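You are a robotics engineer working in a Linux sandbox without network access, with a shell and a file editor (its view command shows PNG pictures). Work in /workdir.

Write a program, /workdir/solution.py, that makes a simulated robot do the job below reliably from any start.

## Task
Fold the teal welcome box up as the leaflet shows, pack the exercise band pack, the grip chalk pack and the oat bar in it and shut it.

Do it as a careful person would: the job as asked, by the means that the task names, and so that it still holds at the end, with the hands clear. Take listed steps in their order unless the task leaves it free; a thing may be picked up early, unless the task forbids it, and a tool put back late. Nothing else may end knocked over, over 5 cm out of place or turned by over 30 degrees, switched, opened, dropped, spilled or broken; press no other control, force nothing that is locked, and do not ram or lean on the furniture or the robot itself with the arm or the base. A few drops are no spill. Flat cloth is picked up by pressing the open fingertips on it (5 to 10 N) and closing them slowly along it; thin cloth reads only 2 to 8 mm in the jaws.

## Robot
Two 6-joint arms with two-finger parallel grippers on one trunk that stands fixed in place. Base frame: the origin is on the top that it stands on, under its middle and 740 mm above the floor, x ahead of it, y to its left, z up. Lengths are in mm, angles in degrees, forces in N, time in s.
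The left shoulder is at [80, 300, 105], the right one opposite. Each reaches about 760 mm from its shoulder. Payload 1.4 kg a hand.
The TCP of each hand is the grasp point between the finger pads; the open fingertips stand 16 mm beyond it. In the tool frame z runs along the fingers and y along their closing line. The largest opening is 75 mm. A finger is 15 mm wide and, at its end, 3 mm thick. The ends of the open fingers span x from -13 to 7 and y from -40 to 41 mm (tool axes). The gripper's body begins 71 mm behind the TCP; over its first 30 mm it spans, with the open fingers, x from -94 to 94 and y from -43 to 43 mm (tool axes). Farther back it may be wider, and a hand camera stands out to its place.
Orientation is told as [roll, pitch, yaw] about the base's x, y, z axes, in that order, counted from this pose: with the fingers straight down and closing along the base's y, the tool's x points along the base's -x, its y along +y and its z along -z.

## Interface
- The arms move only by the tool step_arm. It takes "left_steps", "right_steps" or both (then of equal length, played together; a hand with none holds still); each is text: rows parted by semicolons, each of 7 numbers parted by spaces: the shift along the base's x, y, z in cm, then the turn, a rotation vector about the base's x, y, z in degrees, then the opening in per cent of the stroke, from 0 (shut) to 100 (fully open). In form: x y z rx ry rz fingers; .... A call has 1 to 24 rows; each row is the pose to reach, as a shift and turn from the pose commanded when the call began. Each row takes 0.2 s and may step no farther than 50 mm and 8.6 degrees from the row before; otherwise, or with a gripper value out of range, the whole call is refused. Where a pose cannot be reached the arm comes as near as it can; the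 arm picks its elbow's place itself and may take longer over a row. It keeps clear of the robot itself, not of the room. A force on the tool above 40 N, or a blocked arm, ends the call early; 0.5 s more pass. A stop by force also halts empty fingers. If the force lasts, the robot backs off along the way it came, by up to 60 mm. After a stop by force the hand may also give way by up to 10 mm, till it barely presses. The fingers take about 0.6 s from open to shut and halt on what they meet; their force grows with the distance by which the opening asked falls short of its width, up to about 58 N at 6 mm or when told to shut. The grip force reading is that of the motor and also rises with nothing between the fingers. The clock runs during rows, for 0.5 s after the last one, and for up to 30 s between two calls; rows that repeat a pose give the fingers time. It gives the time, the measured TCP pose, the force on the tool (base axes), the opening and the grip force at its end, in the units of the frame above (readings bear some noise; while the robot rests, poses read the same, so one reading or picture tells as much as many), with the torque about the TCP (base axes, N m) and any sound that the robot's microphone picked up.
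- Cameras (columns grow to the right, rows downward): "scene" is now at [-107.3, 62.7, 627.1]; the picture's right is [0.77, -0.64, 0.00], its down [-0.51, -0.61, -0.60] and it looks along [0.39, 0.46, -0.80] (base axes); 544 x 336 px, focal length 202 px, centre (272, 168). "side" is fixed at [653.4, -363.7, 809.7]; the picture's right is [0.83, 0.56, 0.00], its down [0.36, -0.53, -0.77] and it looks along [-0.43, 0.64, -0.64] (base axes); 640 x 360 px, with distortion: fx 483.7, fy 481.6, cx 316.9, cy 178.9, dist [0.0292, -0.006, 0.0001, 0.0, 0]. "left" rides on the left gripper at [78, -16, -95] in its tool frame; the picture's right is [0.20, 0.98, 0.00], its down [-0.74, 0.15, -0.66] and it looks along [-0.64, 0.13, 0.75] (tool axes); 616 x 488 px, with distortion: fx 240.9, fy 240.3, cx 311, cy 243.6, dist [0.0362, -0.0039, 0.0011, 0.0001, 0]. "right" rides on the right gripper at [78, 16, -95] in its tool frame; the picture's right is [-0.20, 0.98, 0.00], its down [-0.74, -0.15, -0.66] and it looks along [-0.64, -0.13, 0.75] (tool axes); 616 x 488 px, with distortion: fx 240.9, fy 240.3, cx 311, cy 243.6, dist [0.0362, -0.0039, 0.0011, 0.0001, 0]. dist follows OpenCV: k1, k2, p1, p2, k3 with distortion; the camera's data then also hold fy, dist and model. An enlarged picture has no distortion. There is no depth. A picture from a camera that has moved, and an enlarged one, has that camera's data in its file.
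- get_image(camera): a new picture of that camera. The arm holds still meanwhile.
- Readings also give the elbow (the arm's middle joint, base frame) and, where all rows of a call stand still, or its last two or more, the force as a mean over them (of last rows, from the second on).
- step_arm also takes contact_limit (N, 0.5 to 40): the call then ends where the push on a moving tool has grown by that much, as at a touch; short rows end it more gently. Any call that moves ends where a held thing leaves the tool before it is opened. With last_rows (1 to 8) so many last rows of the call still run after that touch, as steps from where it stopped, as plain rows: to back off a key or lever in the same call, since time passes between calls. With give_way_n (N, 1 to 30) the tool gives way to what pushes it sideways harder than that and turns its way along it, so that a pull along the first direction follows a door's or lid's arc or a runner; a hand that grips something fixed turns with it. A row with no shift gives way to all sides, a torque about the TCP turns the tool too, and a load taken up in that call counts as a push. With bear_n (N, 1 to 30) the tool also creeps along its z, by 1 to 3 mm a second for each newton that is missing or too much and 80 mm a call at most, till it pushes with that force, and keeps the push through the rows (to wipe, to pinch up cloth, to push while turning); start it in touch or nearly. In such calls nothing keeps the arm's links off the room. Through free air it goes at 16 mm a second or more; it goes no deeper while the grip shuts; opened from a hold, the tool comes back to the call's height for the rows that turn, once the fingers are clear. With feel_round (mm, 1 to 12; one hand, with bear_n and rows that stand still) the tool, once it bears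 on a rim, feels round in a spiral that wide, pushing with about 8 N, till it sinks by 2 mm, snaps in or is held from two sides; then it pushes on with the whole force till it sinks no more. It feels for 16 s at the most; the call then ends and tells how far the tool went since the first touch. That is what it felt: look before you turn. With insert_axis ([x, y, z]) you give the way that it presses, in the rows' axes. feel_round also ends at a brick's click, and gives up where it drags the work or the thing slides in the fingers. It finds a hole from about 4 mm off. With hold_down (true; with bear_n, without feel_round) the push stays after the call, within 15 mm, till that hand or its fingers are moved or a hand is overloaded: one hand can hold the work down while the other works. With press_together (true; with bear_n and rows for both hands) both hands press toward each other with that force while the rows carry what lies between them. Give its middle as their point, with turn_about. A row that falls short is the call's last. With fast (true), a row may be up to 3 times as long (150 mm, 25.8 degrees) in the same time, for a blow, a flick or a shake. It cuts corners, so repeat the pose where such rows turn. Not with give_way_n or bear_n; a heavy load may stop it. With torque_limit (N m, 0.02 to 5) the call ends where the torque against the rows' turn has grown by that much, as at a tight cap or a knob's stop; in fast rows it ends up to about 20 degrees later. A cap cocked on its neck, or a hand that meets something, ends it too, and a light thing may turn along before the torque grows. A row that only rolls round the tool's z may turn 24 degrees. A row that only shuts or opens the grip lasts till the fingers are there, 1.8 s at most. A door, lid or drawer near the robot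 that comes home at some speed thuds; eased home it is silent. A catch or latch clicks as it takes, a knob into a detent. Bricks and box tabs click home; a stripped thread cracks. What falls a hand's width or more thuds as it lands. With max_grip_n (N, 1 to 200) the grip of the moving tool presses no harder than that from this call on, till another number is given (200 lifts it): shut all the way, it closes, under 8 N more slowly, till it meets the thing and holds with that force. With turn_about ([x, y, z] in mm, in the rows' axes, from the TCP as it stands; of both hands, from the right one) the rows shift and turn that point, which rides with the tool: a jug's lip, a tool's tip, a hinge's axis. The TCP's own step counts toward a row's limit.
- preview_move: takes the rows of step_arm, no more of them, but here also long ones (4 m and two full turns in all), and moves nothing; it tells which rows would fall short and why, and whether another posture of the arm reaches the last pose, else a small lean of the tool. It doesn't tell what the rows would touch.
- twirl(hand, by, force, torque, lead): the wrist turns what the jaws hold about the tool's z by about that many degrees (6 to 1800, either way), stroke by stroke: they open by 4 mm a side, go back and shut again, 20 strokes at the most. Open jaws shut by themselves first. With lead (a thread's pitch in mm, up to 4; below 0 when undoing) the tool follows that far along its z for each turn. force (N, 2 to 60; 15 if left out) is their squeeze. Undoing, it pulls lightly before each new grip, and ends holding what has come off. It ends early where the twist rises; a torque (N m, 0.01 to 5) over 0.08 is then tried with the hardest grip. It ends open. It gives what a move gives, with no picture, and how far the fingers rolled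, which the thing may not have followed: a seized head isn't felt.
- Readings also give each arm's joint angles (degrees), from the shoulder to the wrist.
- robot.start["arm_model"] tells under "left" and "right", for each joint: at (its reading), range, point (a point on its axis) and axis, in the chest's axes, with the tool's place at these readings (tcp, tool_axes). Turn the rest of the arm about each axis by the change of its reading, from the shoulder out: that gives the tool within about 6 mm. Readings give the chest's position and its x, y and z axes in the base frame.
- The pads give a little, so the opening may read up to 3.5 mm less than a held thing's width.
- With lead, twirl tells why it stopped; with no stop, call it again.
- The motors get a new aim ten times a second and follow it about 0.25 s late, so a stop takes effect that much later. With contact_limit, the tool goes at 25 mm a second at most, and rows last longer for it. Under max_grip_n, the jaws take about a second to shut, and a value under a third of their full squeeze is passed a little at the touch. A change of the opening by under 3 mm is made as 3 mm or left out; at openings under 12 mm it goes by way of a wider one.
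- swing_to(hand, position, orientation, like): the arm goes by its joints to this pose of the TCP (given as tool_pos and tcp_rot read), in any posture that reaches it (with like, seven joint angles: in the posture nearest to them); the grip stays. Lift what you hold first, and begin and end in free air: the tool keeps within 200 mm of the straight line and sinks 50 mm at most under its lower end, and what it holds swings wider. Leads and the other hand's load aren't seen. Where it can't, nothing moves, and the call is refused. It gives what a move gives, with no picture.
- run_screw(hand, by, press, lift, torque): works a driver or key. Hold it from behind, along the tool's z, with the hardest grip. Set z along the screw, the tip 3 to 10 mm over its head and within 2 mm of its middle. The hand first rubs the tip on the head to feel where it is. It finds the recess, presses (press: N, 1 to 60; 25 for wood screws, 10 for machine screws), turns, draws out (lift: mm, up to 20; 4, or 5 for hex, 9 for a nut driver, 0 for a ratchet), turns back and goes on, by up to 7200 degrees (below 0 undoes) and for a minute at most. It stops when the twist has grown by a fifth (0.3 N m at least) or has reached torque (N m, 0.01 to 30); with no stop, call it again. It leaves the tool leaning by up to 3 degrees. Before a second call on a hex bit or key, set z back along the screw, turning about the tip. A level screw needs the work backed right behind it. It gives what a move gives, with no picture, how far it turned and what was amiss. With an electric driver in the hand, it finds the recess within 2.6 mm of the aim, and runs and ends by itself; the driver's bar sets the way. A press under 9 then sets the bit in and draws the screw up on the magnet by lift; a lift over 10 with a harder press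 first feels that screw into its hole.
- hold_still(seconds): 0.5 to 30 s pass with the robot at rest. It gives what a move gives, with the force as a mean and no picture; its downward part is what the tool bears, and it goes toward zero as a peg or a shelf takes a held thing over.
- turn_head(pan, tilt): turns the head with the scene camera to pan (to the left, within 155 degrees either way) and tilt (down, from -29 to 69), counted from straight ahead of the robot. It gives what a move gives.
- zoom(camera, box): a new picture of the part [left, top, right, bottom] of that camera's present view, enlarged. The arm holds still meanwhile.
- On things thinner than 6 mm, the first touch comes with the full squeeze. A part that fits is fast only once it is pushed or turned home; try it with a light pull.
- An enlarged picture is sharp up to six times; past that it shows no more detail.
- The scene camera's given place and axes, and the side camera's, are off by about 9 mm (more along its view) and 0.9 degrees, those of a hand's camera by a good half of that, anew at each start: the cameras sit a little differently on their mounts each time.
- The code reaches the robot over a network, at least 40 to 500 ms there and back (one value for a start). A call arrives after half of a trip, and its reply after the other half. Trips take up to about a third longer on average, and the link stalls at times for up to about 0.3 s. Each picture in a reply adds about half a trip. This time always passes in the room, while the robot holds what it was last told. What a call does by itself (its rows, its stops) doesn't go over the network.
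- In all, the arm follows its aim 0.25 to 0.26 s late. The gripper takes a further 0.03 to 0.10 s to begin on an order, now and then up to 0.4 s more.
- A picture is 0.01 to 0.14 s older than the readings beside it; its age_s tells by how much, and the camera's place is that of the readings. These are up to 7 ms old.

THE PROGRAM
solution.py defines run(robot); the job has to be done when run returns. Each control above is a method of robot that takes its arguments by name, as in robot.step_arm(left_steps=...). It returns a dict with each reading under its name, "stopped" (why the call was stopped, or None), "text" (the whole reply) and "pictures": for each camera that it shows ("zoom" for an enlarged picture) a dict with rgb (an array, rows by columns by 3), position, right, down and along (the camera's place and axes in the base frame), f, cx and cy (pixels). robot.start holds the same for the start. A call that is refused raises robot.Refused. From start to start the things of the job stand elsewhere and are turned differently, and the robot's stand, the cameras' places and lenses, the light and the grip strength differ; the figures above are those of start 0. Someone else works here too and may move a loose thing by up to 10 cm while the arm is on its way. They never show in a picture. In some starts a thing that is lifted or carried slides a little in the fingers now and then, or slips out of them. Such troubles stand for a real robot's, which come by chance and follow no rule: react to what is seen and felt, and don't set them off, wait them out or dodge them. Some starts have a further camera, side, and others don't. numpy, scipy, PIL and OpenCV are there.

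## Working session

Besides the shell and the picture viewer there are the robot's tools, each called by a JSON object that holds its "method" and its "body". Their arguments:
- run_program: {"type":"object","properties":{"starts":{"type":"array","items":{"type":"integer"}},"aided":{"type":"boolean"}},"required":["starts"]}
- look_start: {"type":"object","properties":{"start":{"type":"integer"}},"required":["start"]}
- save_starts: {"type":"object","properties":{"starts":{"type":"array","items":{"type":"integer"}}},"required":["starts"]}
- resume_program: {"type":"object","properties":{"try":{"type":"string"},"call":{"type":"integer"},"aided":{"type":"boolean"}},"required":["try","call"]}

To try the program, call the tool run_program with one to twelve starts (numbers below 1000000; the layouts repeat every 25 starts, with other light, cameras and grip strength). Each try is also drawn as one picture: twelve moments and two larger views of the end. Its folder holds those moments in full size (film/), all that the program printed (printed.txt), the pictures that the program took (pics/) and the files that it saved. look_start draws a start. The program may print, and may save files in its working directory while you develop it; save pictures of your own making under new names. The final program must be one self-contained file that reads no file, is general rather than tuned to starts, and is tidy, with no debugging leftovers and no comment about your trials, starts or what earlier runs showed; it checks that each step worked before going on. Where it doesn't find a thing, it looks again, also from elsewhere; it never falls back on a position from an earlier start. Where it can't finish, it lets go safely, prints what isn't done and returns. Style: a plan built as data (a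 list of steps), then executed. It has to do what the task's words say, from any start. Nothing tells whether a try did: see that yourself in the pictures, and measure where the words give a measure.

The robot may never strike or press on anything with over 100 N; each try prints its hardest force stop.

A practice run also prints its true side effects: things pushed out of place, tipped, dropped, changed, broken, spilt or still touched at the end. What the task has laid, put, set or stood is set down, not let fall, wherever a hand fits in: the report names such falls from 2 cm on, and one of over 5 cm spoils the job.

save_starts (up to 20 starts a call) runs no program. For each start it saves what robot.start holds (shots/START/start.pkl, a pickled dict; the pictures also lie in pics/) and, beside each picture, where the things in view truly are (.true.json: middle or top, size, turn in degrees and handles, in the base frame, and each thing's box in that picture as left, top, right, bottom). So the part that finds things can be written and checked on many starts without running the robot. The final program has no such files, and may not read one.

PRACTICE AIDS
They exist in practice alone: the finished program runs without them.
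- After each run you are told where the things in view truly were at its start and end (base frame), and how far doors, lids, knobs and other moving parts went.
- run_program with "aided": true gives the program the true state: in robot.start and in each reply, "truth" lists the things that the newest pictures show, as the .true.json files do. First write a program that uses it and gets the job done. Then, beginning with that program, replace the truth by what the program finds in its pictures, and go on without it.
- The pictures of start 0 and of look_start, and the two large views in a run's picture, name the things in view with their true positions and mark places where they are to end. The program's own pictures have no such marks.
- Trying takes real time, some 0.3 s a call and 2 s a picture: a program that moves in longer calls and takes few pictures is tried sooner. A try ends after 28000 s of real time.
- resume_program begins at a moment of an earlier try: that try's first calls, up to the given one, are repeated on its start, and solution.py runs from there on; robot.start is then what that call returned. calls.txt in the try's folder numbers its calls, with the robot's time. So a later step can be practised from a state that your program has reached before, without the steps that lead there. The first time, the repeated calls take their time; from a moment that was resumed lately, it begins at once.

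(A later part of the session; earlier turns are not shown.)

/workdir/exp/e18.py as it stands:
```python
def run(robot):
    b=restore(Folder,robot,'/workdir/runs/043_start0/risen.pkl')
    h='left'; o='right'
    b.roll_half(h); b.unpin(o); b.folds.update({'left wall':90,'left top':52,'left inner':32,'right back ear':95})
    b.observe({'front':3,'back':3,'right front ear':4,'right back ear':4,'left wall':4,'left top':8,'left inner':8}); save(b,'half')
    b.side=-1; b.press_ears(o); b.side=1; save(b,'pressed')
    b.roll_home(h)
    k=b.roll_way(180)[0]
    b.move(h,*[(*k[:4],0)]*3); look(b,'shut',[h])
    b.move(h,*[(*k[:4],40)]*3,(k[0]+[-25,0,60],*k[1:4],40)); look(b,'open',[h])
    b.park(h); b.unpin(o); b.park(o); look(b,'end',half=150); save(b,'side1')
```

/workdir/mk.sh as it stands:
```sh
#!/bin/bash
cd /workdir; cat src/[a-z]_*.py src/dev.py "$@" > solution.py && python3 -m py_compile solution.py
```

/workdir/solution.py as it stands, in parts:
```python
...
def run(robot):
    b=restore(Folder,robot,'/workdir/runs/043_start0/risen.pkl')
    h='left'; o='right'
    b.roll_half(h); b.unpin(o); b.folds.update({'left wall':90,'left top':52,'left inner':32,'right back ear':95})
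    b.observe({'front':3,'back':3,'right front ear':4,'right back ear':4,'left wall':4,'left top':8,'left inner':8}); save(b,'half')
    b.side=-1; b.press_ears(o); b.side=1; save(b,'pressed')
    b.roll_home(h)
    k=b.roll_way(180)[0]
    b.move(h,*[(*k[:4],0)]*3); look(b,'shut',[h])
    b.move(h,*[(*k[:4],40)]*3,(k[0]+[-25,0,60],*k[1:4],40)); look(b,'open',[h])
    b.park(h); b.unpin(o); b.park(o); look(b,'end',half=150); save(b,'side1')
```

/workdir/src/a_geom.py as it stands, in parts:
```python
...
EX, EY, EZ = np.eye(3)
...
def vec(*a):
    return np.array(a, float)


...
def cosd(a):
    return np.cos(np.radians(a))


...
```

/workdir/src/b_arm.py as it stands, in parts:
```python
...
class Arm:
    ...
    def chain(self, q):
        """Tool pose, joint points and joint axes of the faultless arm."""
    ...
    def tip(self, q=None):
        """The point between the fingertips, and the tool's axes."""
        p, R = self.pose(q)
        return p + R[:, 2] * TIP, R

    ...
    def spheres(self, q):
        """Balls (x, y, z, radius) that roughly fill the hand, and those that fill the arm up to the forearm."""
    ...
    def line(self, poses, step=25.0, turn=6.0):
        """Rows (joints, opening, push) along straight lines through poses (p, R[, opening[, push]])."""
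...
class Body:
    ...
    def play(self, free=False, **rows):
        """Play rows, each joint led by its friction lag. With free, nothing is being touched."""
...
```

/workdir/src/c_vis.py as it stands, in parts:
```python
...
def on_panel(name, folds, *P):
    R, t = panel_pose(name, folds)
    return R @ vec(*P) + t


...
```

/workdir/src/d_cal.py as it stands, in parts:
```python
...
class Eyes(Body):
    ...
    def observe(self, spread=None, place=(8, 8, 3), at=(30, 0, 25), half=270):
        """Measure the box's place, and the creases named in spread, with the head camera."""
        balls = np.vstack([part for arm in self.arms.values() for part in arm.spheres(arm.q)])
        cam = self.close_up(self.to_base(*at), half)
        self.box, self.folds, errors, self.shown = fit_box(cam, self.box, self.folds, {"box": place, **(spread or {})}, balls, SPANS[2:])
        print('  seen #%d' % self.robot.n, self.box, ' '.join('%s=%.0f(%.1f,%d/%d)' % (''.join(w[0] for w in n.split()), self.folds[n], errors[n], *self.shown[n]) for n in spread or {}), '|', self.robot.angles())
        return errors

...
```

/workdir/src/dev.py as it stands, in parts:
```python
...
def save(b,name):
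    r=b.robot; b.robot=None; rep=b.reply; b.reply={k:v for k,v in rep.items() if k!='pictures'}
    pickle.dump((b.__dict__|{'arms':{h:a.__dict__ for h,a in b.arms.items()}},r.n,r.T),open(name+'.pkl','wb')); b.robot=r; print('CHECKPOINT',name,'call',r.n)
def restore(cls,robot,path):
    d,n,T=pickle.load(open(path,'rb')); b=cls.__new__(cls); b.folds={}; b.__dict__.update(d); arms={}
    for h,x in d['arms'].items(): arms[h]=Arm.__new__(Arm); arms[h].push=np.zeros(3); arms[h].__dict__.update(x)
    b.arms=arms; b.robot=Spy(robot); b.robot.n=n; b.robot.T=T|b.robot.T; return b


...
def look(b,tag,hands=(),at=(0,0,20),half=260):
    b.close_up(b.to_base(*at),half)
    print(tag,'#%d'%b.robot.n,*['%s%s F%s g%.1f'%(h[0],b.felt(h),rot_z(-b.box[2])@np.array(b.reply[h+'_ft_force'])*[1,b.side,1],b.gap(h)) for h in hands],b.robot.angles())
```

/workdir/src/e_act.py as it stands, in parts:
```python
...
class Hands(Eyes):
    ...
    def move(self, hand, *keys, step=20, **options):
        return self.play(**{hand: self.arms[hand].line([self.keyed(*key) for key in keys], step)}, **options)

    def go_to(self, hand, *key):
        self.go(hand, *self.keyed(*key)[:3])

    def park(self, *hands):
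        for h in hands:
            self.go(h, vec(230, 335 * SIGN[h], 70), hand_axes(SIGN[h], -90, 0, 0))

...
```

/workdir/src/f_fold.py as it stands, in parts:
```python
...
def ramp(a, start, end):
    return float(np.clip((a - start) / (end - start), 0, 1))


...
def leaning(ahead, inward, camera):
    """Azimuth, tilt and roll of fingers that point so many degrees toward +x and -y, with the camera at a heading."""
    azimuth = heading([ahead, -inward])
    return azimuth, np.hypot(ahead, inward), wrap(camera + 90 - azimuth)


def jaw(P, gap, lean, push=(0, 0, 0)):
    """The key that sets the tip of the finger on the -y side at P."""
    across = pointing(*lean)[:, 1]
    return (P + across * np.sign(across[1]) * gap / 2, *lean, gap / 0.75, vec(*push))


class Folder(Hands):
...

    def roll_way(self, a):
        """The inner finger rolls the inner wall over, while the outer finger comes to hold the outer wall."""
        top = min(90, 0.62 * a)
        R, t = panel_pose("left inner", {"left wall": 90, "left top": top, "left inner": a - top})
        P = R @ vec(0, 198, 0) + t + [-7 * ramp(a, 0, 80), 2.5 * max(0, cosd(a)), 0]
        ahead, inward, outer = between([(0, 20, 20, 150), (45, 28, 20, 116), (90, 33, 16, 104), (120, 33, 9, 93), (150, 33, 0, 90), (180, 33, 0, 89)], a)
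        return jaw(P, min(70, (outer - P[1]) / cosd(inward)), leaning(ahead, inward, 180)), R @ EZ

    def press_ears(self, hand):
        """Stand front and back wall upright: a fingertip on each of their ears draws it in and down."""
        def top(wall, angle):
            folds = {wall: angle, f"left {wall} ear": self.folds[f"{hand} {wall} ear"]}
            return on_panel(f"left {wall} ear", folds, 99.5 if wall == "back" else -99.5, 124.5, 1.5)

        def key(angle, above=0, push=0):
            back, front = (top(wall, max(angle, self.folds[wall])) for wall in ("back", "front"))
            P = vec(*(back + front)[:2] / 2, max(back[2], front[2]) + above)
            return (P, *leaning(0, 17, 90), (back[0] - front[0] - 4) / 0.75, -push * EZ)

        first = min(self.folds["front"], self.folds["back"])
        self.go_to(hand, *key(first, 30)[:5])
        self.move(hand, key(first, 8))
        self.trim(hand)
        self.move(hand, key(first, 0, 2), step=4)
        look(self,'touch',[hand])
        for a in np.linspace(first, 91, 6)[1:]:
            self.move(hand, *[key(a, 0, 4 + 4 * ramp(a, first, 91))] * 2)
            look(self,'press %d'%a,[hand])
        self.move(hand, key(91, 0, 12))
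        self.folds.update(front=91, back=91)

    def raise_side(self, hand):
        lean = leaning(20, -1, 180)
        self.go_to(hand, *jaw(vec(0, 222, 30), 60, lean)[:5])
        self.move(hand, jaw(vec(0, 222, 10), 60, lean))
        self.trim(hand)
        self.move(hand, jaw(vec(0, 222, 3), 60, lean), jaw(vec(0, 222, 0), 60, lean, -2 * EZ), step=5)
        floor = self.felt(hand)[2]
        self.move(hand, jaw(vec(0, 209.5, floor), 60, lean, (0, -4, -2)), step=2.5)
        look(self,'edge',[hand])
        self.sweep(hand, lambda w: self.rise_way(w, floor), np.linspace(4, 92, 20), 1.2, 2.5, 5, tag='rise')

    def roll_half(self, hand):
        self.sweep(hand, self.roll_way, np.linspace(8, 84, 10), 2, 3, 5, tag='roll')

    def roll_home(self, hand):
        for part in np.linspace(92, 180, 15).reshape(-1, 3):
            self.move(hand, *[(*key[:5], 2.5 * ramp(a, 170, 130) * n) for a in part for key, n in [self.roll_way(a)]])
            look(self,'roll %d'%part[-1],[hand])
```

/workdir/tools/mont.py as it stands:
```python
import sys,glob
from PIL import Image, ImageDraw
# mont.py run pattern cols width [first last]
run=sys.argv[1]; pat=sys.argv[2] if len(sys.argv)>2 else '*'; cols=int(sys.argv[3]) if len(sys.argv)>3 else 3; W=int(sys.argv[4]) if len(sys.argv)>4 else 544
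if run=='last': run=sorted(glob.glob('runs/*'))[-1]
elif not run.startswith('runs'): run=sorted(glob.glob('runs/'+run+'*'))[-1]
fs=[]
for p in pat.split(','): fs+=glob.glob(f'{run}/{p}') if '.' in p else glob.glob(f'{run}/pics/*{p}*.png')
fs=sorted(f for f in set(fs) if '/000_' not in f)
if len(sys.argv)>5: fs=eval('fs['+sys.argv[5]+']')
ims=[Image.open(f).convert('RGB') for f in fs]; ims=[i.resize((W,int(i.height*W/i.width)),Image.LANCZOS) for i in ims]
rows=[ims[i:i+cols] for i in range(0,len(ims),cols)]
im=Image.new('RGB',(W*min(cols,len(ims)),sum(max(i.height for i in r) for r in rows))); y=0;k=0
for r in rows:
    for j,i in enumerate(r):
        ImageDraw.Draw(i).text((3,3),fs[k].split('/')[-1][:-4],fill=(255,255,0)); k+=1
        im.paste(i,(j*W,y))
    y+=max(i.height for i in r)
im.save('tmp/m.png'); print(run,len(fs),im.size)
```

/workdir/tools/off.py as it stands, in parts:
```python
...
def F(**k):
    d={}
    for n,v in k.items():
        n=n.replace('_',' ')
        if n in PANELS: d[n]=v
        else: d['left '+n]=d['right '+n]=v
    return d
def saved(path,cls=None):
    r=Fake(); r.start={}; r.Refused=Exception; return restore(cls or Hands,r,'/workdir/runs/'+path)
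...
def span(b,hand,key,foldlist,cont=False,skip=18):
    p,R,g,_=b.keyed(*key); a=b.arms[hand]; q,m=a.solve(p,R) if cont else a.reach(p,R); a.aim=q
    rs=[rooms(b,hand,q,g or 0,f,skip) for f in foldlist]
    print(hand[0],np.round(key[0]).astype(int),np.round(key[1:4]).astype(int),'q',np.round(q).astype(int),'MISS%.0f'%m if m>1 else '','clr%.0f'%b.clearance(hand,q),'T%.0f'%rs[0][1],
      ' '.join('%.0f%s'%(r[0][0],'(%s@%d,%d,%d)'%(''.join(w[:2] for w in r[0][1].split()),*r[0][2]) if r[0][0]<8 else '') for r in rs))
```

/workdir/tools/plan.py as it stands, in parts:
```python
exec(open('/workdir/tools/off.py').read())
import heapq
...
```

View /workdir/tmp/m.png

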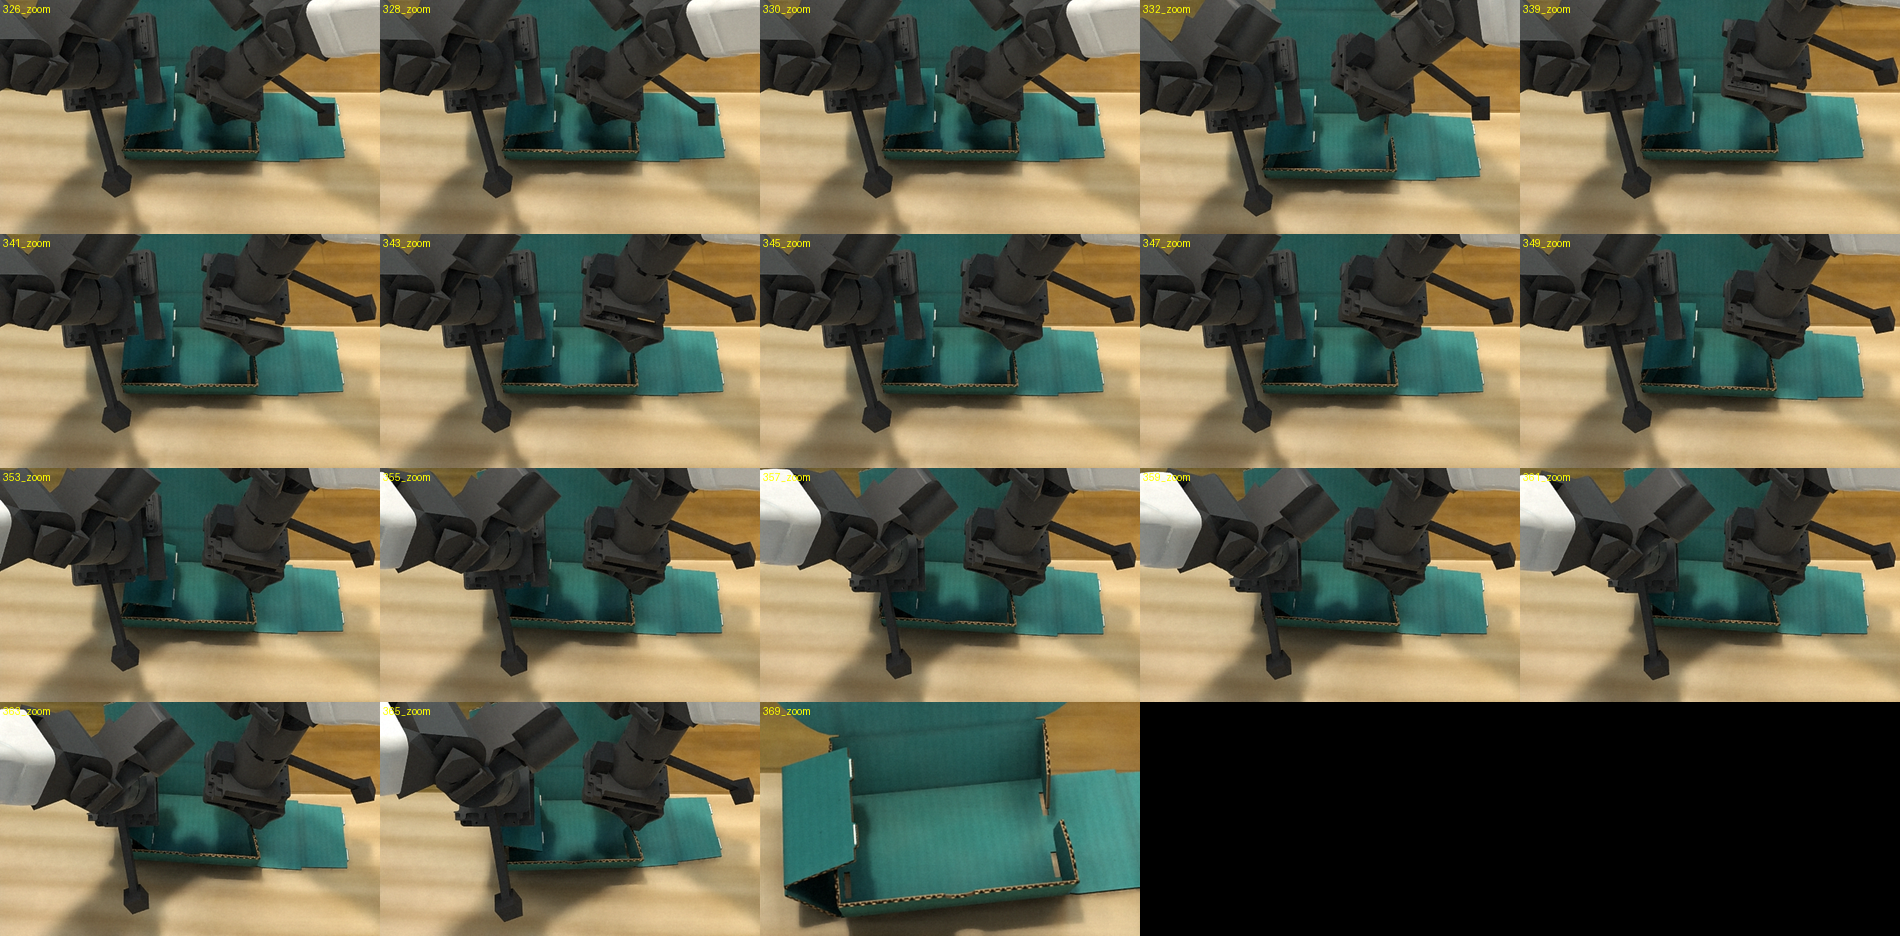

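```bash
cd /workdir; python3 - <<'E'
p='src/f_fold.py'; s=open(p).read()
s=s.replace("def roll_way(self, a):","def roll_way(self, a, wall=89):").replace('{"left wall": 90, "left top": top','{"left wall": wall, "left top": top')
s=s.replace("return jaw(P, min(70, (outer - P[1]) / cosd(inward))","return jaw(P, min(70, (outer + 89 - wall - P[1]) / cosd(inward))")
s=s.replace("""np.linspace(8, 84, 10), 2, 3, 5, tag='roll')
""","""np.linspace(8, 92, 10), 2, 3, 5, tag='roll')
        self.move(hand, *[(*key[:5], 2.5 * n) for wall in (84, 79, 74) for key, n in [self.roll_way(92, wall)]])
""")
s=s.replace("np.linspace(92, 180, 15).reshape(-1, 3):","np.linspace(94, 180, 15).reshape(-1, 3):").replace("for key, n in [self.roll_way(a)]])","for key, n in [self.roll_way(a, 74 + 15 * ramp(a, 88, 108))]])")
open(p,'w').write(s)
E
sed -i "s/'left wall':90,'left top':52,'left inner':32/'left wall':78,'left top':66,'left inner':22/" exp/e18.py; ./mk.sh exp/e18.py
```

```text
(no output)
```

{"method": "resume_program", "body": {"try": "043_start0", "call": 276, "aided": true}}

```text
start 0: the program ran to its end; ended at 493 s after 45 calls; force stops 0; side effects: none; picture: runs/045_start0/film.png
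truly, at the start (base frame, mm): teal welcome box middle [217.0, 220.0, 2.0], turned 87.0 degrees; exercise band pack middle [54.0, 572.0, 17.0], turned 91.0 degrees; teal welcome box inside top [213.0, 220.0, 3.0], turned 87.0 degrees; grip chalk pack middle [143.0, 567.0, 17.0], turned 87.0 degrees; oat bar middle [228.0, 563.0, 16.0], turned 84.0 degrees; teal welcome box right front ear middle [304.0, 323.0, 2.0], turned to -0.0 degrees (shut 90.0, open 0.0); teal welcome box front wall middle [299.0, 215.0, 2.0], turned to 0.0 degrees (shut 90.0, open 0.0); teal welcome box right outer wall middle [223.0, 337.0, 2.0], turned to -0.0 degrees (shut 90.0, open 0.0); teal welcome box right wall top middle [225.0, 369.0, 2.0], turned to 0.0 degrees (shut 90.0, open 0.0); teal welcome box right inner wall middle [227.0, 401.0, 2.0], turned to 0.0 degrees (shut 90.0, open 0.0); teal welcome box left front ear middle [292.0, 106.0, 2.0], turned to -0.0 degrees (shut 90.0, open 0.0); teal welcome box right back ear middle [141.0, 333.0, 2.0], turned to 0.0 degrees (shut 90.0, open 0.0); teal welcome box left outer wall middle [210.0, 102.0, 2.0], turned to -0.0 degrees (shut 90.0, open 0.0); teal welcome box back wall middle [133.0, 225.0, 2.0], turned to -0.0 degrees (shut 90.0, open 0.0); teal welcome box left wall top middle [208.0, 70.0, 2.0], turned to 0.0 degrees (shut 90.0, open 0.0); teal welcome box left inner wall middle [206.0, 38.0, 2.0], turned to 0.0 degrees (shut 90.0, open 0.0)
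truly, at the end (base frame, mm): teal welcome box middle [268.0, 3.0, 2.0], turned -89.0 degrees; exercise band pack middle [54.0, 572.0, 17.0], turned 91.0 degrees; teal welcome box inside top [272.0, 3.0, 3.0], turned -89.0 degrees; grip chalk pack middle [143.0, 567.0, 17.0], turned 87.0 degrees; oat bar middle [228.0, 563.0, 16.0], turned 84.0 degrees; teal welcome box right inner wall middle [271.0, -179.0, 3.0], turned to -0.0 degrees (shut 90.0, open 0.0); teal welcome box right wall top middle [270.0, -147.0, 2.0], turned to -0.0 degrees (shut 90.0, open 0.0); teal welcome box left wall top middle [267.0, 127.0, 51.0], turned to 19.1 degrees (shut 90.0, open 0.0); teal welcome box left inner wall middle [267.0, 107.0, 72.0], turned to 68.1 degrees (shut 90.0, open 0.0); teal welcome box right outer wall middle [270.0, -115.0, 2.0], turned to 0.7 degrees (shut 90.0, open 0.0); teal welcome box left outer wall middle [267.0, 109.0, 25.0], turned to 52.6 degrees (shut 90.0, open 0.0); teal welcome box left front ear middle [234.0, 86.0, 32.0], turned to 92.9 degrees (shut 90.0, open 0.0); teal welcome box right front ear middle [236.0, -82.0, 32.0], turned to 90.5 degrees (shut 90.0, open 0.0); welcome box board middle [148.0, 567.0, 4.0], turned 87.0 degrees; teal welcome box left back ear middle [313.0, 89.0, 37.0], turned to 88.5 degrees (shut 90.0, open 0.0); teal welcome box right back ear middle [315.0, -79.0, 37.0], turned to 96.0 degrees (shut 90.0, open 0.0)
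truly, parts that move: teal welcome box right front ear turns from 90 (shut) to 0 (open) degrees: -0 at the start, -0 to 93.7 on the way, 90.5 at the end; teal welcome box front wall turns from 90 (shut) to 0 (open) degrees: 0 at the start, 0 to 92.7 on the way, 83.3 at the end; teal welcome box right outer wall turns from 90 (shut) to 0 (open) degrees: -0 at the start, -0 to 0.8 on the way, 0.7 at the end; teal welcome box right wall top turns from 90 (shut) to 0 (open) degrees: 0 at the start, 0 to 0 on the way, -0 at the end; teal welcome box right inner wall turns from 90 (shut) to 0 (open) degrees: 0 at the start, 0 to 0 on the way, -0 at the end; teal welcome box left front ear turns from 90 (shut) to 0 (open) degrees: -0 at the start, -0 to 123.2 on the way, 92.9 at the end; teal welcome box right back ear turns from 90 (shut) to 0 (open) degrees: 0 at the start, 0 to 106.6 on the way, 96 at the end; teal welcome box left outer wall turns from 90 (shut) to 0 (open) degrees: -0 at the start, -0 to 95.2 on the way, 52.6 at the end
1 liw=19 low=95 lwt=63 rbe=96 rfe=93
roll 92 f2.7 lag2.4 #282 l[-0.9 65.6 57.8] F[0.9 0.5 3.7] g65.9 box 281,2,2 y0 t0 bw=67 fw=74 lbe=111 lfe=111 liw=19 low=95 lwt=65 rbe=96 rfe=93
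roll 92 f3.0 lag1.0 #284 l[-0.8 65.5 56.4] F[0.6 0.2 3.3] g65.9 box 281,2,2 y0 t0 bw=67 fw=74 lbe=111 lfe=111 liw=21 low=95 lwt=65 rbe=96 rfe=93
  seen #287 [277.6  -1.3  -1.2] f=74(0.4,65/80) b=66(0.9,0/0) rfe=95(1.0,9/10) rbe=95(4.0,0/0) lw=84(0.6,0/6) lt=65(5.8,6/7) li=20(6.7,1/5) | box 281,2,2 y0 t0 bw=67 fw=74 lbe=93 lfe=93 liw=17 low=84 lwt=66 rbe=96 rfe=93
CHECKPOINT half call 287
touch #292 r[ 2.2 81.3 57.3] F[-0.2 -0.4  3.4] g61.1 box 281,2,2 y0 t0 bw?=67 fw=74 lbe=93 lfe=93 liw=17 low=83 lwt=67 rbe=97 rfe=93
press 71 #294 r[-1.3 78.9 56.5] F[ 2.4 -1.   4.6] g56.0 box 281,2,2 y0 t0 bw?=67 fw?=74 lbe=93 lfe=93 liw=17 low=83 lwt=68 rbe=98 rfe=93
press 76 #296 r[-1.3 79.4 54.8] F[ 2.1 -1.1  6.1] g48.6 box 281,2,2 y0 t0 bw?=67 fw?=74 lbe=93 lfe=93 liw=17 low=83 lwt=68 rbe=98 rfe=94
press 81 #298 r[-3.  80.6 52.5] F[ 0.3 -0.   8.2] g39.4 box 281,2,2 y0 t0 bw?=67 fw?=74 lbe=93 lfe=93 liw=17 low=83 lwt=68 rbe=97 rfe=93
press 86 #300 r[ 0.1 81.  44.6] F[ 1.4 -0.1  5.4] g31.4 box 278,1,2 y-2 t0 bw?=67 fw=88 lbe=93 lfe=93 liw=16 low=82 lwt=70 rbe=104 rfe=93
press 91 #302 r[-1.9 83.1 39.9] F[0.9 0.8 5.6] g24.0 box 277,1,2 y-3 t0 bw?=67 fw=91 lbe=93 lfe=93 liw=16 low=82 lwt=71 rbe=103 rfe=92
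CHECKPOINT pressed call 303
roll 106 #305 l[-6.4 65.8 52.5] F[-2.4  3.7  5.1] g60.2 box 276,1,2 y-3 t0 bw?=67 fw=92 lbe=107 lfe=100 liw=42 low=91 lwt=59 rbe=104 rfe=92
roll 124 #307 l[-5.  64.1 49.8] F[-4.5  5.6 12.2] g49.0 box 276,1,2 y-3 t0 bw?=67 fw=92 lbe=105 lfe=113 liw=64 low=91 lwt=44 rbe=104 rfe=92
roll 143 #309 l[-4.8 67.9 47.5] F[-6.3  5.5 16.4] g40.6 box 276,1,2 y-3 t0 bw?=67 fw=92 lbe=99 lfe=123 liw=109 low=91 lwt=8 rbe=104 rfe=92
roll 161 #311 l[ 0.1 71.2 49.3] F[-6.7  5.5 17.3] g32.0 box 278,-1,2 y-4 t0 bw?=67 fw=92 lbe=95 lfe=119 liw=122 low=91 rbe=106 rfe=93
roll 180 #313 l[ 2.  76.6 48.1] F[-6.6  3.3 19.1] g20.5 box 279,-2,2 y-5 t0 bw?=67 fw=92 lbe=90 lfe=93 liw=124 low=90 lwt=15 rbe=106 rfe=94
shut #315 l[ 2.  76.9 48.7] F[-6.6  5.5 19.9] g19.2 box 279,-2,2 y-5 t0 bw?=67 fw=92 lbe=90 lfe=93 liw=120 low=90 lwt=23 rbe=107 rfe=94
open #317 l[-32.5  85.6  75. ] F[ 0.4  1.7 -2.4] g31.0 box 268,3,2 y1 t0 bw?=67 fw?=92 lbe=88 lfe=93 liw=92 low=86 lwt=27 rbe=103 rfe=90
end #321 box 268,3,2 y1 t0 bw?=62 fw?=83 lbe=88 lfe=93 liw=68 low=53 lwt=19 rbe=96 rfe=90
CHECKPOINT side1 call 321
```

```bash
cd /workdir
python3 - <<'E'
p='src/f_fold.py'; s=open(p).read()
old=s[s.index('    def press_ears('):s.index('    def raise_side(')]
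new='''    def hold_front(self, hand):
        """Pinch the front wall, which stands it upright, and press the box on the table."""
        lean = leaning(0, 14, 90)
        P = on_panel("front", self.folds, -88, 52, 1.5)
        self.go_to(hand, P + [-6, 10, 45], *lean, 80)
        self.move(hand, (P + [-6, 0, -3], *lean), (P + [-3, 0, -3], *lean, 40), (P + [0, 0, -3], *lean, 20), (vec(-55, 52, 33), *lean, 0),
                  *[(vec(-54, 52, 33), *lean, 0, -force * EZ) for force in (0, 0, 3, 6)], max_grip_n=200)
        self.move(hand, (vec(-54, 52, 33), *lean, 0, -11 * EZ))
        self.folds["front"] = 90

    def release(self, hand, gap=50, height=50):
        """Stop pressing, open the jaws and draw the hand back."""
        arm = self.arms[hand]
        p, R = arm.tip()
        self.play(**{hand: arm.line([(p, R), (p, R, 25), *[(p, R, gap / 0.75)] * 3, (p - R[:, 2] * height, R)])})

    def hold_back_ear(self, hand):
        """Pinch the back ear and draw it down to the floor, which stands the back wall upright."""
        def key(angle, grip=0, push=0):
            folds = {"back": angle, "left back ear": 90}
            P = on_panel("left back ear", folds, 76, 115, 1.5)
            return (P, *leaning(40 + 8 * ramp(angle, 90, 70), 0, 180), grip, -push * EZ)

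        first = self.folds["back"]
        P, *lean = key(first)[:4]
        self.go_to(hand, P + [-25, 0, 55], *lean, 40)
        self.move(hand, (P + [-8, 0, 20], *lean), key(first, 40))
        self.move(hand, *[key(first)] * 6, max_grip_n=14)
        look(self,'pinch',[hand])
        self.move(hand, *[key(a, 0, 5 * ramp(a, first, 92)) for a in np.linspace(first, 92, 6)], key(92, 0, 7))
        look(self,'upright',[hand])
        self.folds["back"] = 91

'''
open(p,'w').write(s.replace(old,new))
E
cat > tmp/t1.py <<'E'
exec(open('tools/off.py').read())
b=saved('043_start0/risen.pkl',Folder)
U=F(front=85,back=91,front_ear=93,back_ear=93)
for key in ((vec(-54,52,33),*leaning(0,14,90),4),(vec(24,85,23),*leaning(40,0,180),4),(vec(35,85,33),*leaning(48,0,180),40)):
  b.side=-1; span(b,'right',key,[F(front=83,back=67,front_ear=90,back_ear=90),U]); b.side=1
  for a in (40,84,120,150):
    span(b,'left',b.roll_way(a)[0],[U])
E
python3 tmp/t1.py
cat > exp/e18.py <<'E'
def run(robot):
    b=restore(Folder,robot,'/workdir/runs/042_start0/earsright.pkl')
    h='left'; o='right'
    b.side=-1; b.hold_front(o); look(b,'hold',[o]); b.side=1; b.observe({'front':3,'back':3})
    b.raise_side(h); b.roll_half(h); b.release(o); b.folds.update({'front':83,'left wall':80,'left top':66,'left inner':22,'right back ear':95})
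    b.observe({'front':3,'back':3,'right front ear':4,'right back ear':4,'left wall':4,'left top':8,'left inner':8}); save(b,'half')
    b.side=-1; b.hold_back_ear(o); b.side=1; save(b,'pressed')
    b.roll_home(h)
    k=b.roll_way(180)[0]
    b.move(h,*[(*k[:4],0)]*3,max_grip_n=200); look(b,'shut',[h])
    b.release(h,45,70); look(b,'open',[h])
    b.park(h); b.release(o,30,70); b.park(o); look(b,'end',half=150); save(b,'side1')
E
./mk.sh exp/e18.py
```

```text
r [-54  52  33] [-90  14 -90] q [ 59   3 116  45  84 -30]  clr73 T53 -1(fr@-16,7,-22) 1(fr@-16,7,-22)
l [-1 91 91] [-36  34 -54] q [ 37 -16 128  37  91  37]  clr43 T94 2(tu@-93,-58,-68)
l [-4 73 61] [-27  36 -63] q [ 46 -14 134  28 101  42]  clr15 T65 14
l [-6 68 37] [-15  34 -75] q [ 51  -7 132  28 109  46]  clr-19 T47 11
l [-7 74 22] [  0  33 -90] q [ 54   0 128  34 116  49]  clr-35 T37 5(lefrea@7,15,-44)
r [24 85 23] [  0  40 -90] q [ 56  -3 131  24 123  49]  clr-9 T35 -0(ribaea@-16,1,-22) -1(ribaea@-16,1,-22)
l [-1 91 91] [-36  34 -54] q [ 37 -16 128  37  91  37]  clr82 T94 2(tu@-93,-58,-68)
l [-4 73 61] [-27  36 -63] q [ 46 -14 134  28 101  42]  clr55 T65 14
l [-6 68 37] [-15  34 -75] q [ 51  -7 132  28 109  46]  clr17 T47 11
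l [-7 74 22] [  0  33 -90] q [ 54   0 128  34 116  49]  clr-9 T37 5(lefrea@7,15,-44)
r [35 85 33] [  0  48 -90] q [ 58  -5 135  17 130  48]  clr-3 T28 13 3(li@-93,42,-68)
l [-1 91 91] [-36  34 -54] q [ 37 -16 128  37  91  37]  clr86 T94 2(tu@-93,-58,-68)
l [-4 73 61] [-27  36 -63] q [ 46 -14 134  28 101  42]  clr59 T65 14
l [-6 68 37] [-15  34 -75] q [ 51  -7 132  28 109  46]  clr22 T47 11
l [-7 74 22] [  0  33 -90] q [ 54   0 128  34 116  49]  clr-3 T37 5(lefrea@7,15,-44)
```

```bash
cd /workdir; cat >> tmp/t1.py <<'E'
A=np.vstack(b.arms['left'].spheres(b.arms['left'].aim)); B=np.vstack(b.arms['right'].spheres(b.arms['right'].aim))
D=np.linalg.norm(A[:,None,:3]-B[None,:,:3],axis=2)-A[:,None,3]-B[None,:,3]; i,j=np.unravel_index(D.argmin(),D.shape); print(i,j,A[i],B[j],D.min())
print(A[16:18],b.arms['left'].chain(b.arms['left'].aim)[2])
E
python3 tmp/t1.py | tail -9
```

```text
l [-7 74 22] [  0  33 -90] q [ 54   0 128  34 116  49]  clr-3 T37 5(lefrea@7,15,-44)
17 17 [253.8  32.2 216.3  38. ] [223.7 -33.5 229.3  38. ] -2.571627691995488
[[206.9  97.  267.5  38. ]
 [253.8  32.2 216.3  38. ]] [[ 60.  300.   64.1]
 [ 71.7 283.8 105. ]
 [ 71.5 284.1 369. ]
 [206.9  97.  267.5]
 [242.7  47.6 210. ]
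 [239.2  78.8 167.3]]
```

```bash
cd /workdir; sed -i 's/(120, 33, 9, 93), (150, 33, 0, 90), (180, 33, 0, 89)/(120, 33, 12, 93), (150, 33, 8, 90), (180, 33, 2, 89)/; s/leaning(40 + 8 \* ramp(angle, 90, 70), 0, 180)/leaning(40 + 8 * ramp(angle, 90, 70), 2, 180)/' src/f_fold.py; ./mk.sh exp/e18.py
```

```text
(no output)
```

{"method": "resume_program", "body": {"try": "042_start0", "call": 255, "aided": true}}

```text
start 0: the program ran to its end; ended at 492 s after 52 calls; force stops 0; side effects: none; picture: runs/046_start0/film.png
truly, at the start (base frame, mm): teal welcome box middle [217.0, 220.0, 2.0], turned 87.0 degrees; exercise band pack middle [54.0, 572.0, 17.0], turned 91.0 degrees; teal welcome box inside top [213.0, 220.0, 3.0], turned 87.0 degrees; grip chalk pack middle [143.0, 567.0, 17.0], turned 87.0 degrees; oat bar middle [228.0, 563.0, 16.0], turned 84.0 degrees; teal welcome box right front ear middle [304.0, 323.0, 2.0], turned to -0.0 degrees (shut 90.0, open 0.0); teal welcome box front wall middle [299.0, 215.0, 2.0], turned to 0.0 degrees (shut 90.0, open 0.0); teal welcome box right outer wall middle [223.0, 337.0, 2.0], turned to -0.0 degrees (shut 90.0, open 0.0); teal welcome box right wall top middle [225.0, 369.0, 2.0], turned to 0.0 degrees (shut 90.0, open 0.0); teal welcome box right inner wall middle [227.0, 401.0, 2.0], turned to 0.0 degrees (shut 90.0, open 0.0); teal welcome box left front ear middle [292.0, 106.0, 2.0], turned to -0.0 degrees (shut 90.0, open 0.0); teal welcome box right back ear middle [141.0, 333.0, 2.0], turned to 0.0 degrees (shut 90.0, open 0.0); teal welcome box left outer wall middle [210.0, 102.0, 2.0], turned to -0.0 degrees (shut 90.0, open 0.0); teal welcome box back wall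 middle [133.0, 225.0, 2.0], turned to -0.0 degrees (shut 90.0, open 0.0); teal welcome box left wall top middle [208.0, 70.0, 2.0], turned to 0.0 degrees (shut 90.0, open 0.0); teal welcome box left inner wall middle [206.0, 38.0, 2.0], turned to 0.0 degrees (shut 90.0, open 0.0)
truly, at the end (base frame, mm): teal welcome box middle [284.0, 7.0, 2.0], turned -96.0 degrees; exercise band pack middle [54.0, 572.0, 17.0], turned 91.0 degrees; teal welcome box inside top [288.0, 7.0, 3.0], turned -96.0 degrees; oat bar middle [228.0, 563.0, 16.0], turned 84.0 degrees; teal welcome box left inner wall middle [304.0, 188.0, 2.0], turned to -0.2 degrees (shut 90.0, open 0.0); teal welcome box right inner wall middle [264.0, -173.0, 3.0], turned to -0.0 degrees (shut 90.0, open 0.0); teal welcome box left wall top middle [300.0, 156.0, 2.0], turned to -0.1 degrees (shut 90.0, open 0.0); teal welcome box right wall top middle [268.0, -142.0, 3.0], turned to -0.0 degrees (shut 90.0, open 0.0); teal welcome box left outer wall middle [297.0, 124.0, 2.0], turned to 0.2 degrees (shut 90.0, open 0.0); teal welcome box right outer wall middle [271.0, -110.0, 2.0], turned to 0.9 degrees (shut 90.0, open 0.0); teal welcome box left front ear middle [259.0, 97.0, 32.0], turned to 85.5 degrees (shut 90.0, open 0.0); welcome box board middle [148.0, 567.0, 4.0], turned 87.0 degrees; teal welcome box right back ear middle [320.0, -84.0, 37.0], turned to 85.1 degrees (shut 90.0, open 0.0); teal welcome box right front ear middle [240.0, -72.0, 32.0], turned to 92.4 degrees (shut 90.0, open 0.0); teal welcome box right lid wing middle [377.0, -102.0, 101.0], turned to 0.1 degrees (shut 90.0, open 0.0); teal welcome box left back ear middle [338.0, 86.0, 37.0], turned to 92.2 degrees (shut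 90.0, open 0.0)
truly, parts that move: teal welcome box right front ear turns from 90 (shut) to 0 (open) degrees: -0 at the start, -0 to 92.7 on the way, 92.4 at the end; teal welcome box front wall turns from 90 (shut) to 0 (open) degrees: 0 at the start, 0 to 91.1 on the way, 81.2 at the end; teal welcome box right outer wall turns from 90 (shut) to 0 (open) degrees: -0 at the start, -0 to 1 on the way, 0.9 at the end; teal welcome box right wall top turns from 90 (shut) to 0 (open) degrees: 0 at the start, 0 to 0 on the way, -0 at the end; teal welcome box right inner wall turns from 90 (shut) to 0 (open) degrees: 0 at the start, 0 to 0 on the way, -0 at the end; teal welcome box left front ear turns from 90 (shut) to 0 (open) degrees: -0 at the start, -0 to 98.9 on the way, 85.5 at the end; teal welcome box right back ear turns from 90 (shut) to 0 (open) degrees: 0 at the start, 0 to 95.8 on the way, 85.1 at the end; teal welcome box left outer wall turns from 90 (shut) to 0 (open) degrees: -0 at the start, -0 to 0.4 on the way, 0.2 at the end
hold #259 r[-57.7  52.2  34.2] F[-1.8  0.8  8.9] g2.6 box 277,1,2 y0 t0 bw=68 fw=91 lbe=92 lfe=93 rbe=96 rfe=93
  seen #260 [273.5  -0.6  -0.7] f=91(0.5,42/45) b=68(0.4,1/3) | box 277,1,2 y0 t0 bw=68 fw=91 lbe=92 lfe=93 rbe=96 rfe=93
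edge #268 l[ -0.9 239.8   3.3] F[-2.6  6.   1.6] g59.2 box 277,1,2 y0 t0 bw=68 fw=91 lbe?=92 lfe=93 rbe=96 rfe=93
rise 22 f1.2 lag-6.5 #270 l[  1.6 222.1  46.5] F[-1.  -0.2 -0.8] g59.8 box 277,1,2 y0 t0 bw=68 fw=91 lbe=92 lfe=93 rbe=96 rfe=93
rise 45 f0.0 lag-2.6 #272 l[ -2.4 199.5  75.9] F[-0.3  1.3 -1.9] g59.8 box 277,1,2 y0 t0 bw=68 fw=91 lbe=92 lfe=93 rbe=96 rfe=93
rise 68 f0.0 lag1.6 #274 l[ -0.1 164.4  96.1] F[-2.1  1.2 -2.6] g59.8 box 277,1,2 y0 t0 bw=68 fw=91 lbe=92 lfe=93 rbe=96 rfe=93
rise 92 f0.3 lag-3.4 #276 l[  6.3 112.9 103.6] F[-1.8  1.8 -1.3] g59.8 box 277,1,2 y0 t0 bw=68 fw=91 lbe=92 lfe=93 rbe=96 rfe=93
roll 45 f2.0 lag-3.4 #278 l[-2.6 81.4 89.2] F[2.9 0.  1.5] g62.7 box 277,1,2 y0 t0 bw=68 fw=91 lbe=92 lfe=93 rbe=96 rfe=93
roll 92 f0.5 lag-0.1 #280 l[-6.1 69.1 55.3] F[0.2 0.4 2.1] g67.5 box 277,1,2 y0 t0 bw=68 fw=91 lbe=92 lfe=93 rbe=96 rfe=93
  seen #283 [274.   -2.2  -1.1] f=83(0.4,68/71) b=68(0.7,0/2) rfe=94(4.0,0/4) rbe=95(4.0,0/0) lw=80(4.0,1/12) lt=66(8.0,0/5) li=22(8.0,0/4) | box 277,1,2 y0 t0 bw=68 fw=83 lbe=92 lfe=93 rbe=96 rfe=93
CHECKPOINT half call 283
pinch #287 r[35.7 81.8 33.7] F[-0.6 -0.5  1.4] g2.6 box 286,10,2 y-6 t0 bw=68 fw=83 lbe=92 lfe=93 rbe=83 rfe=93
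upright #289 r[32.9 80.4 32.2] F[-0.4  1.1  8.7] g2.6 box 286,11,7 y-7 t5 bw=68 fw=83 lbe=92 lfe=93 rbe=83 rfe=93
CHECKPOINT pressed call 289
roll 106 #291 l[-9.1 76.  38.1] F[-1.1  2.7 -0.4] g60.5 box 286,11,7 y-7 t6 bw=68 fw=83 lbe=92 lfe=93 rbe=83 rfe=93
roll 124 #293 l[-8.2 76.7 26.8] F[-1.2  2.1  1.2] g48.6 box 286,11,6 y-7 t5 bw=67 fw=83 lbe=92 lfe=93 rbe=83 rfe=93
roll 143 #295 l[-10.4  80.5  15. ] F[0.8 0.7 1.8] g36.8 box 286,11,3 y-7 t1 bw=64 fw=81 lbe=92 lfe=93 rbe=84 rfe=93
roll 161 #297 l[-9.8 84.1 12.2] F[-1.6  2.9 -1.3] g24.0 box 285,11,2 y-7 t0 bw=63 fw=81 lbe=92 lfe=99 rbe=84 rfe=92
roll 180 #299 l[-10.6  90.1  12.1] F[-1.   3.5 -0.2] g8.3 box 282,9,3 y-5 t1 bw=63 fw=83 lbe=92 lfe=96 rbe=86 rfe=92
shut #301 l[-11.7  93.1  11.6] F[-0.8  4.4 -0.8] g1.9 box 281,6,2 y-4 t1 bw=63 fw=83 lbe=92 lfe=86 rbe=87 rfe=92
open #303 l[-47.   87.2  73.5] F[ 0.8  1.3 -1.9] g45.1 box 282,6,2 y-5 t0 bw=63 fw=81 lbe=92 lfe=86 rbe=86 rfe=92
end #307 box 284,7,2 y-6 t0 bw?=63 fw?=81 lbe=92 lfe=86 rbe=85 rfe=92
CHECKPOINT side1 call 307
```

```bash
cd /workdir; head -c 1500 runs/046_start0/printed.txt; python3 tools/mont.py last zoom 5 380 "1:"
```

```text
hold #259 r[-57.7  52.2  34.2] F[-1.8  0.8  8.9] g2.6 box 277,1,2 y0 t0 bw=68 fw=91 lbe=92 lfe=93 rbe=96 rfe=93
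  seen #260 [273.5  -0.6  -0.7] f=91(0.5,42/45) b=68(0.4,1/3) | box 277,1,2 y0 t0 bw=68 fw=91 lbe=92 lfe=93 rbe=96 rfe=93
edge #268 l[ -0.9 239.8   3.3] F[-2.6  6.   1.6] g59.2 box 277,1,2 y0 t0 bw=68 fw=91 lbe?=92 lfe=93 rbe=96 rfe=93
rise 22 f1.2 lag-6.5 #270 l[  1.6 222.1  46.5] F[-1.  -0.2 -0.8] g59.8 box 277,1,2 y0 t0 bw=68 fw=91 lbe=92 lfe=93 rbe=96 rfe=93
rise 45 f0.0 lag-2.6 #272 l[ -2.4 199.5  75.9] F[-0.3  1.3 -1.9] g59.8 box 277,1,2 y0 t0 bw=68 fw=91 lbe=92 lfe=93 rbe=96 rfe=93
rise 68 f0.0 lag1.6 #274 l[ -0.1 164.4  96.1] F[-2.1  1.2 -2.6] g59.8 box 277,1,2 y0 t0 bw=68 fw=91 lbe=92 lfe=93 rbe=96 rfe=93
rise 92 f0.3 lag-3.4 #276 l[  6.3 112.9 103.6] F[-1.8  1.8 -1.3] g59.8 box 277,1,2 y0 t0 bw=68 fw=91 lbe=92 lfe=93 rbe=96 rfe=93
roll 45 f2.0 lag-3.4 #278 l[-2.6 81.4 89.2] F[2.9 0.  1.5] g62.7 box 277,1,2 y0 t0 bw=68 fw=91 lbe=92 lfe=93 rbe=96 rfe=93
roll 92 f0.5 lag-0.1 #280 l[-6.1 69.1 55.3] F[0.2 0.4 2.1] g67.5 box 277,1,2 y0 t0 bw=68 fw=91 lbe=92 lfe=93 rbe=96 rfe=93
  seen #283 [274.   -2.2  -1.1] f=83(0.4,68/71) b=68(0.7,0/2) rfe=94(4.0,0/4) rbe=95(4.0,0/0) lw=80(4.0,1/12) lt=66(8.0,0/5) li=22(8.0,0/4) | box 277,1,2 y0 t0 bw=68 fw=83 lbe=92 lfe=93 rbe=96 rfe=93
CHECKPOINT half call 283
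pinch #287 r[35.7 81.8 33.7] F[-0.6 -0.5  1.4] g2.6 box 286,10,2 y-6 t0 bw=68 fw=83 lbe=92 lfe=93 rbe=83 rfe=93
upright #289 r[32.9 80.4 32.2] F[-0.4  1.1  8.7] g2.6 runs/046_start0 20 (1900, 936)
```

View /workdir/tmp/m.png

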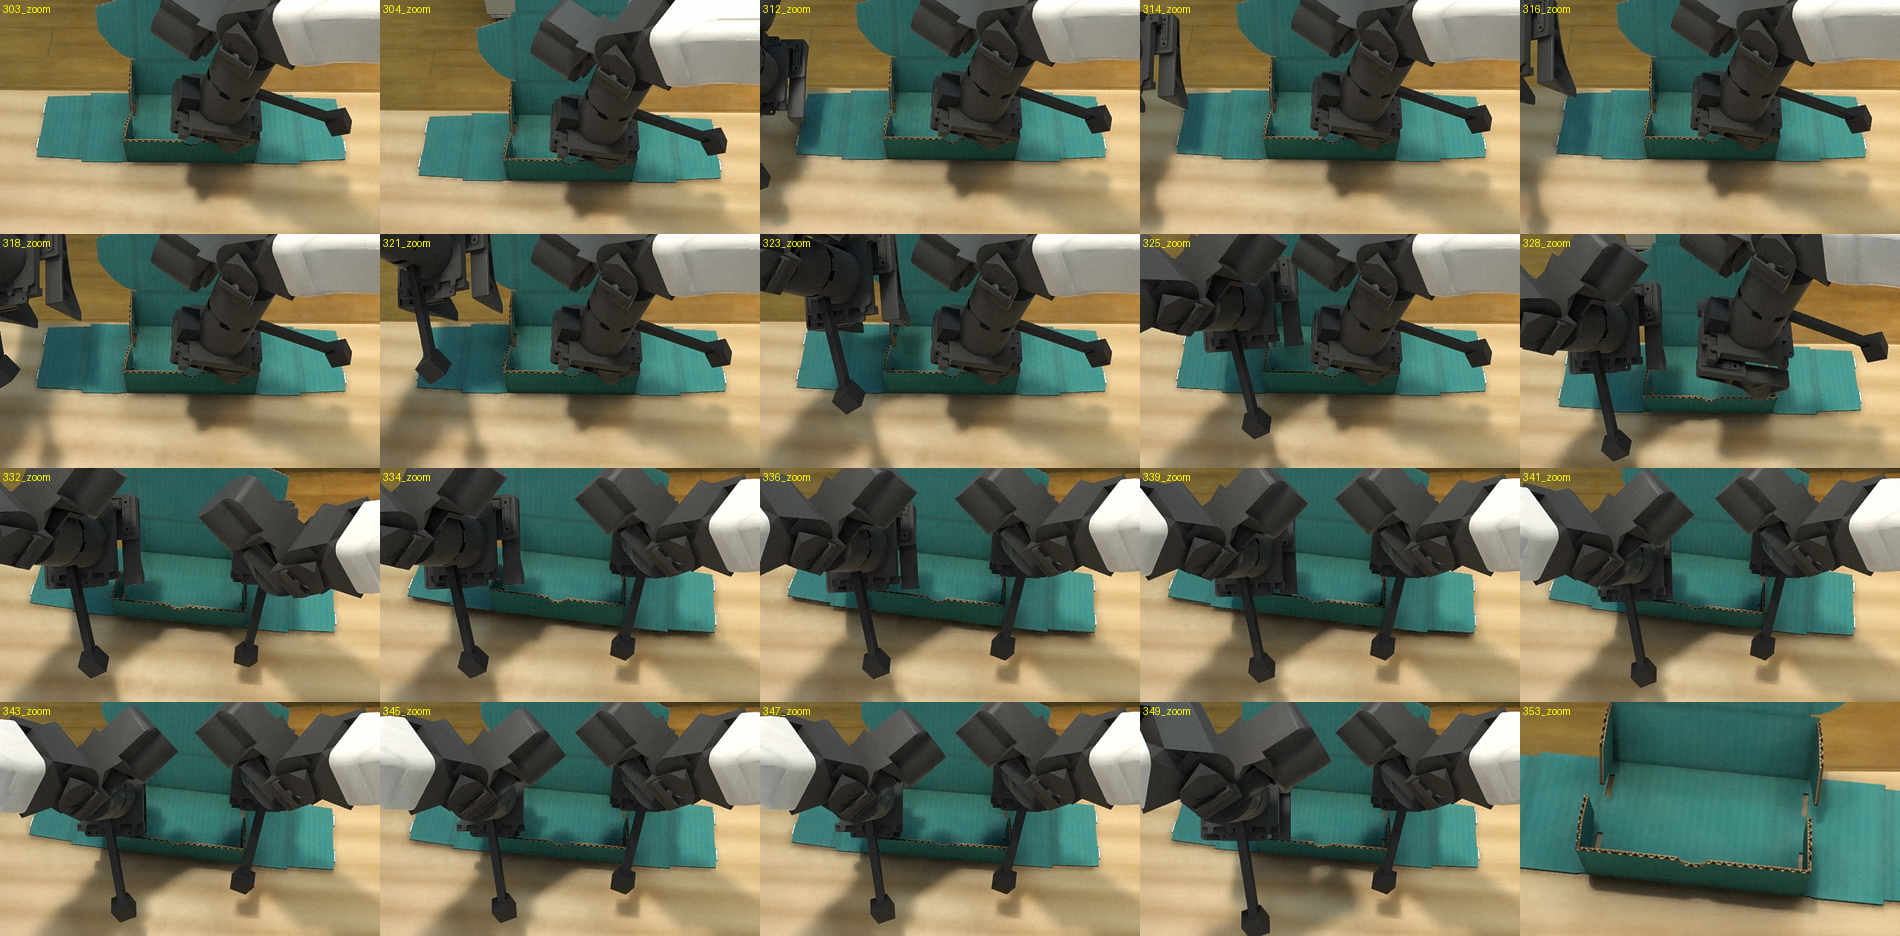

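```bash
cd /workdir; head -2 runs/043_start0/printed.txt; grep -n "" runs/046_start0/calls.txt | sed -n '300,316p' | cut -c1-260
```

```text
edge #268 l[ -1.2 240.4   3.6] F[-2.5  7.2  2. ] g59.5 box 281,2,2 y0 t0 bw=67 fw=75 lbe=93 lfe=93 rbe=96 rfe=93
rise 22 f1.2 lag-0.4 #270 l[ -0.1 230.1  43.3] F[-0.1  2.6 -1.5] g59.8 box 281,2,2 y0 t0 bw=67 fw=75 lbe=93 lfe=93 liw=10 low=13 lwt=11 rbe=96 rfe=93
300:300 478.8 s step_arm
301:301 478.9 s zoom
302:302 481.6 s step_arm
303:303 481.7 s zoom
304:304 484.9 s step_arm
305:305 487.5 s step_arm
306:306 491.4 s step_arm
307:307 491.5 s zoom
```

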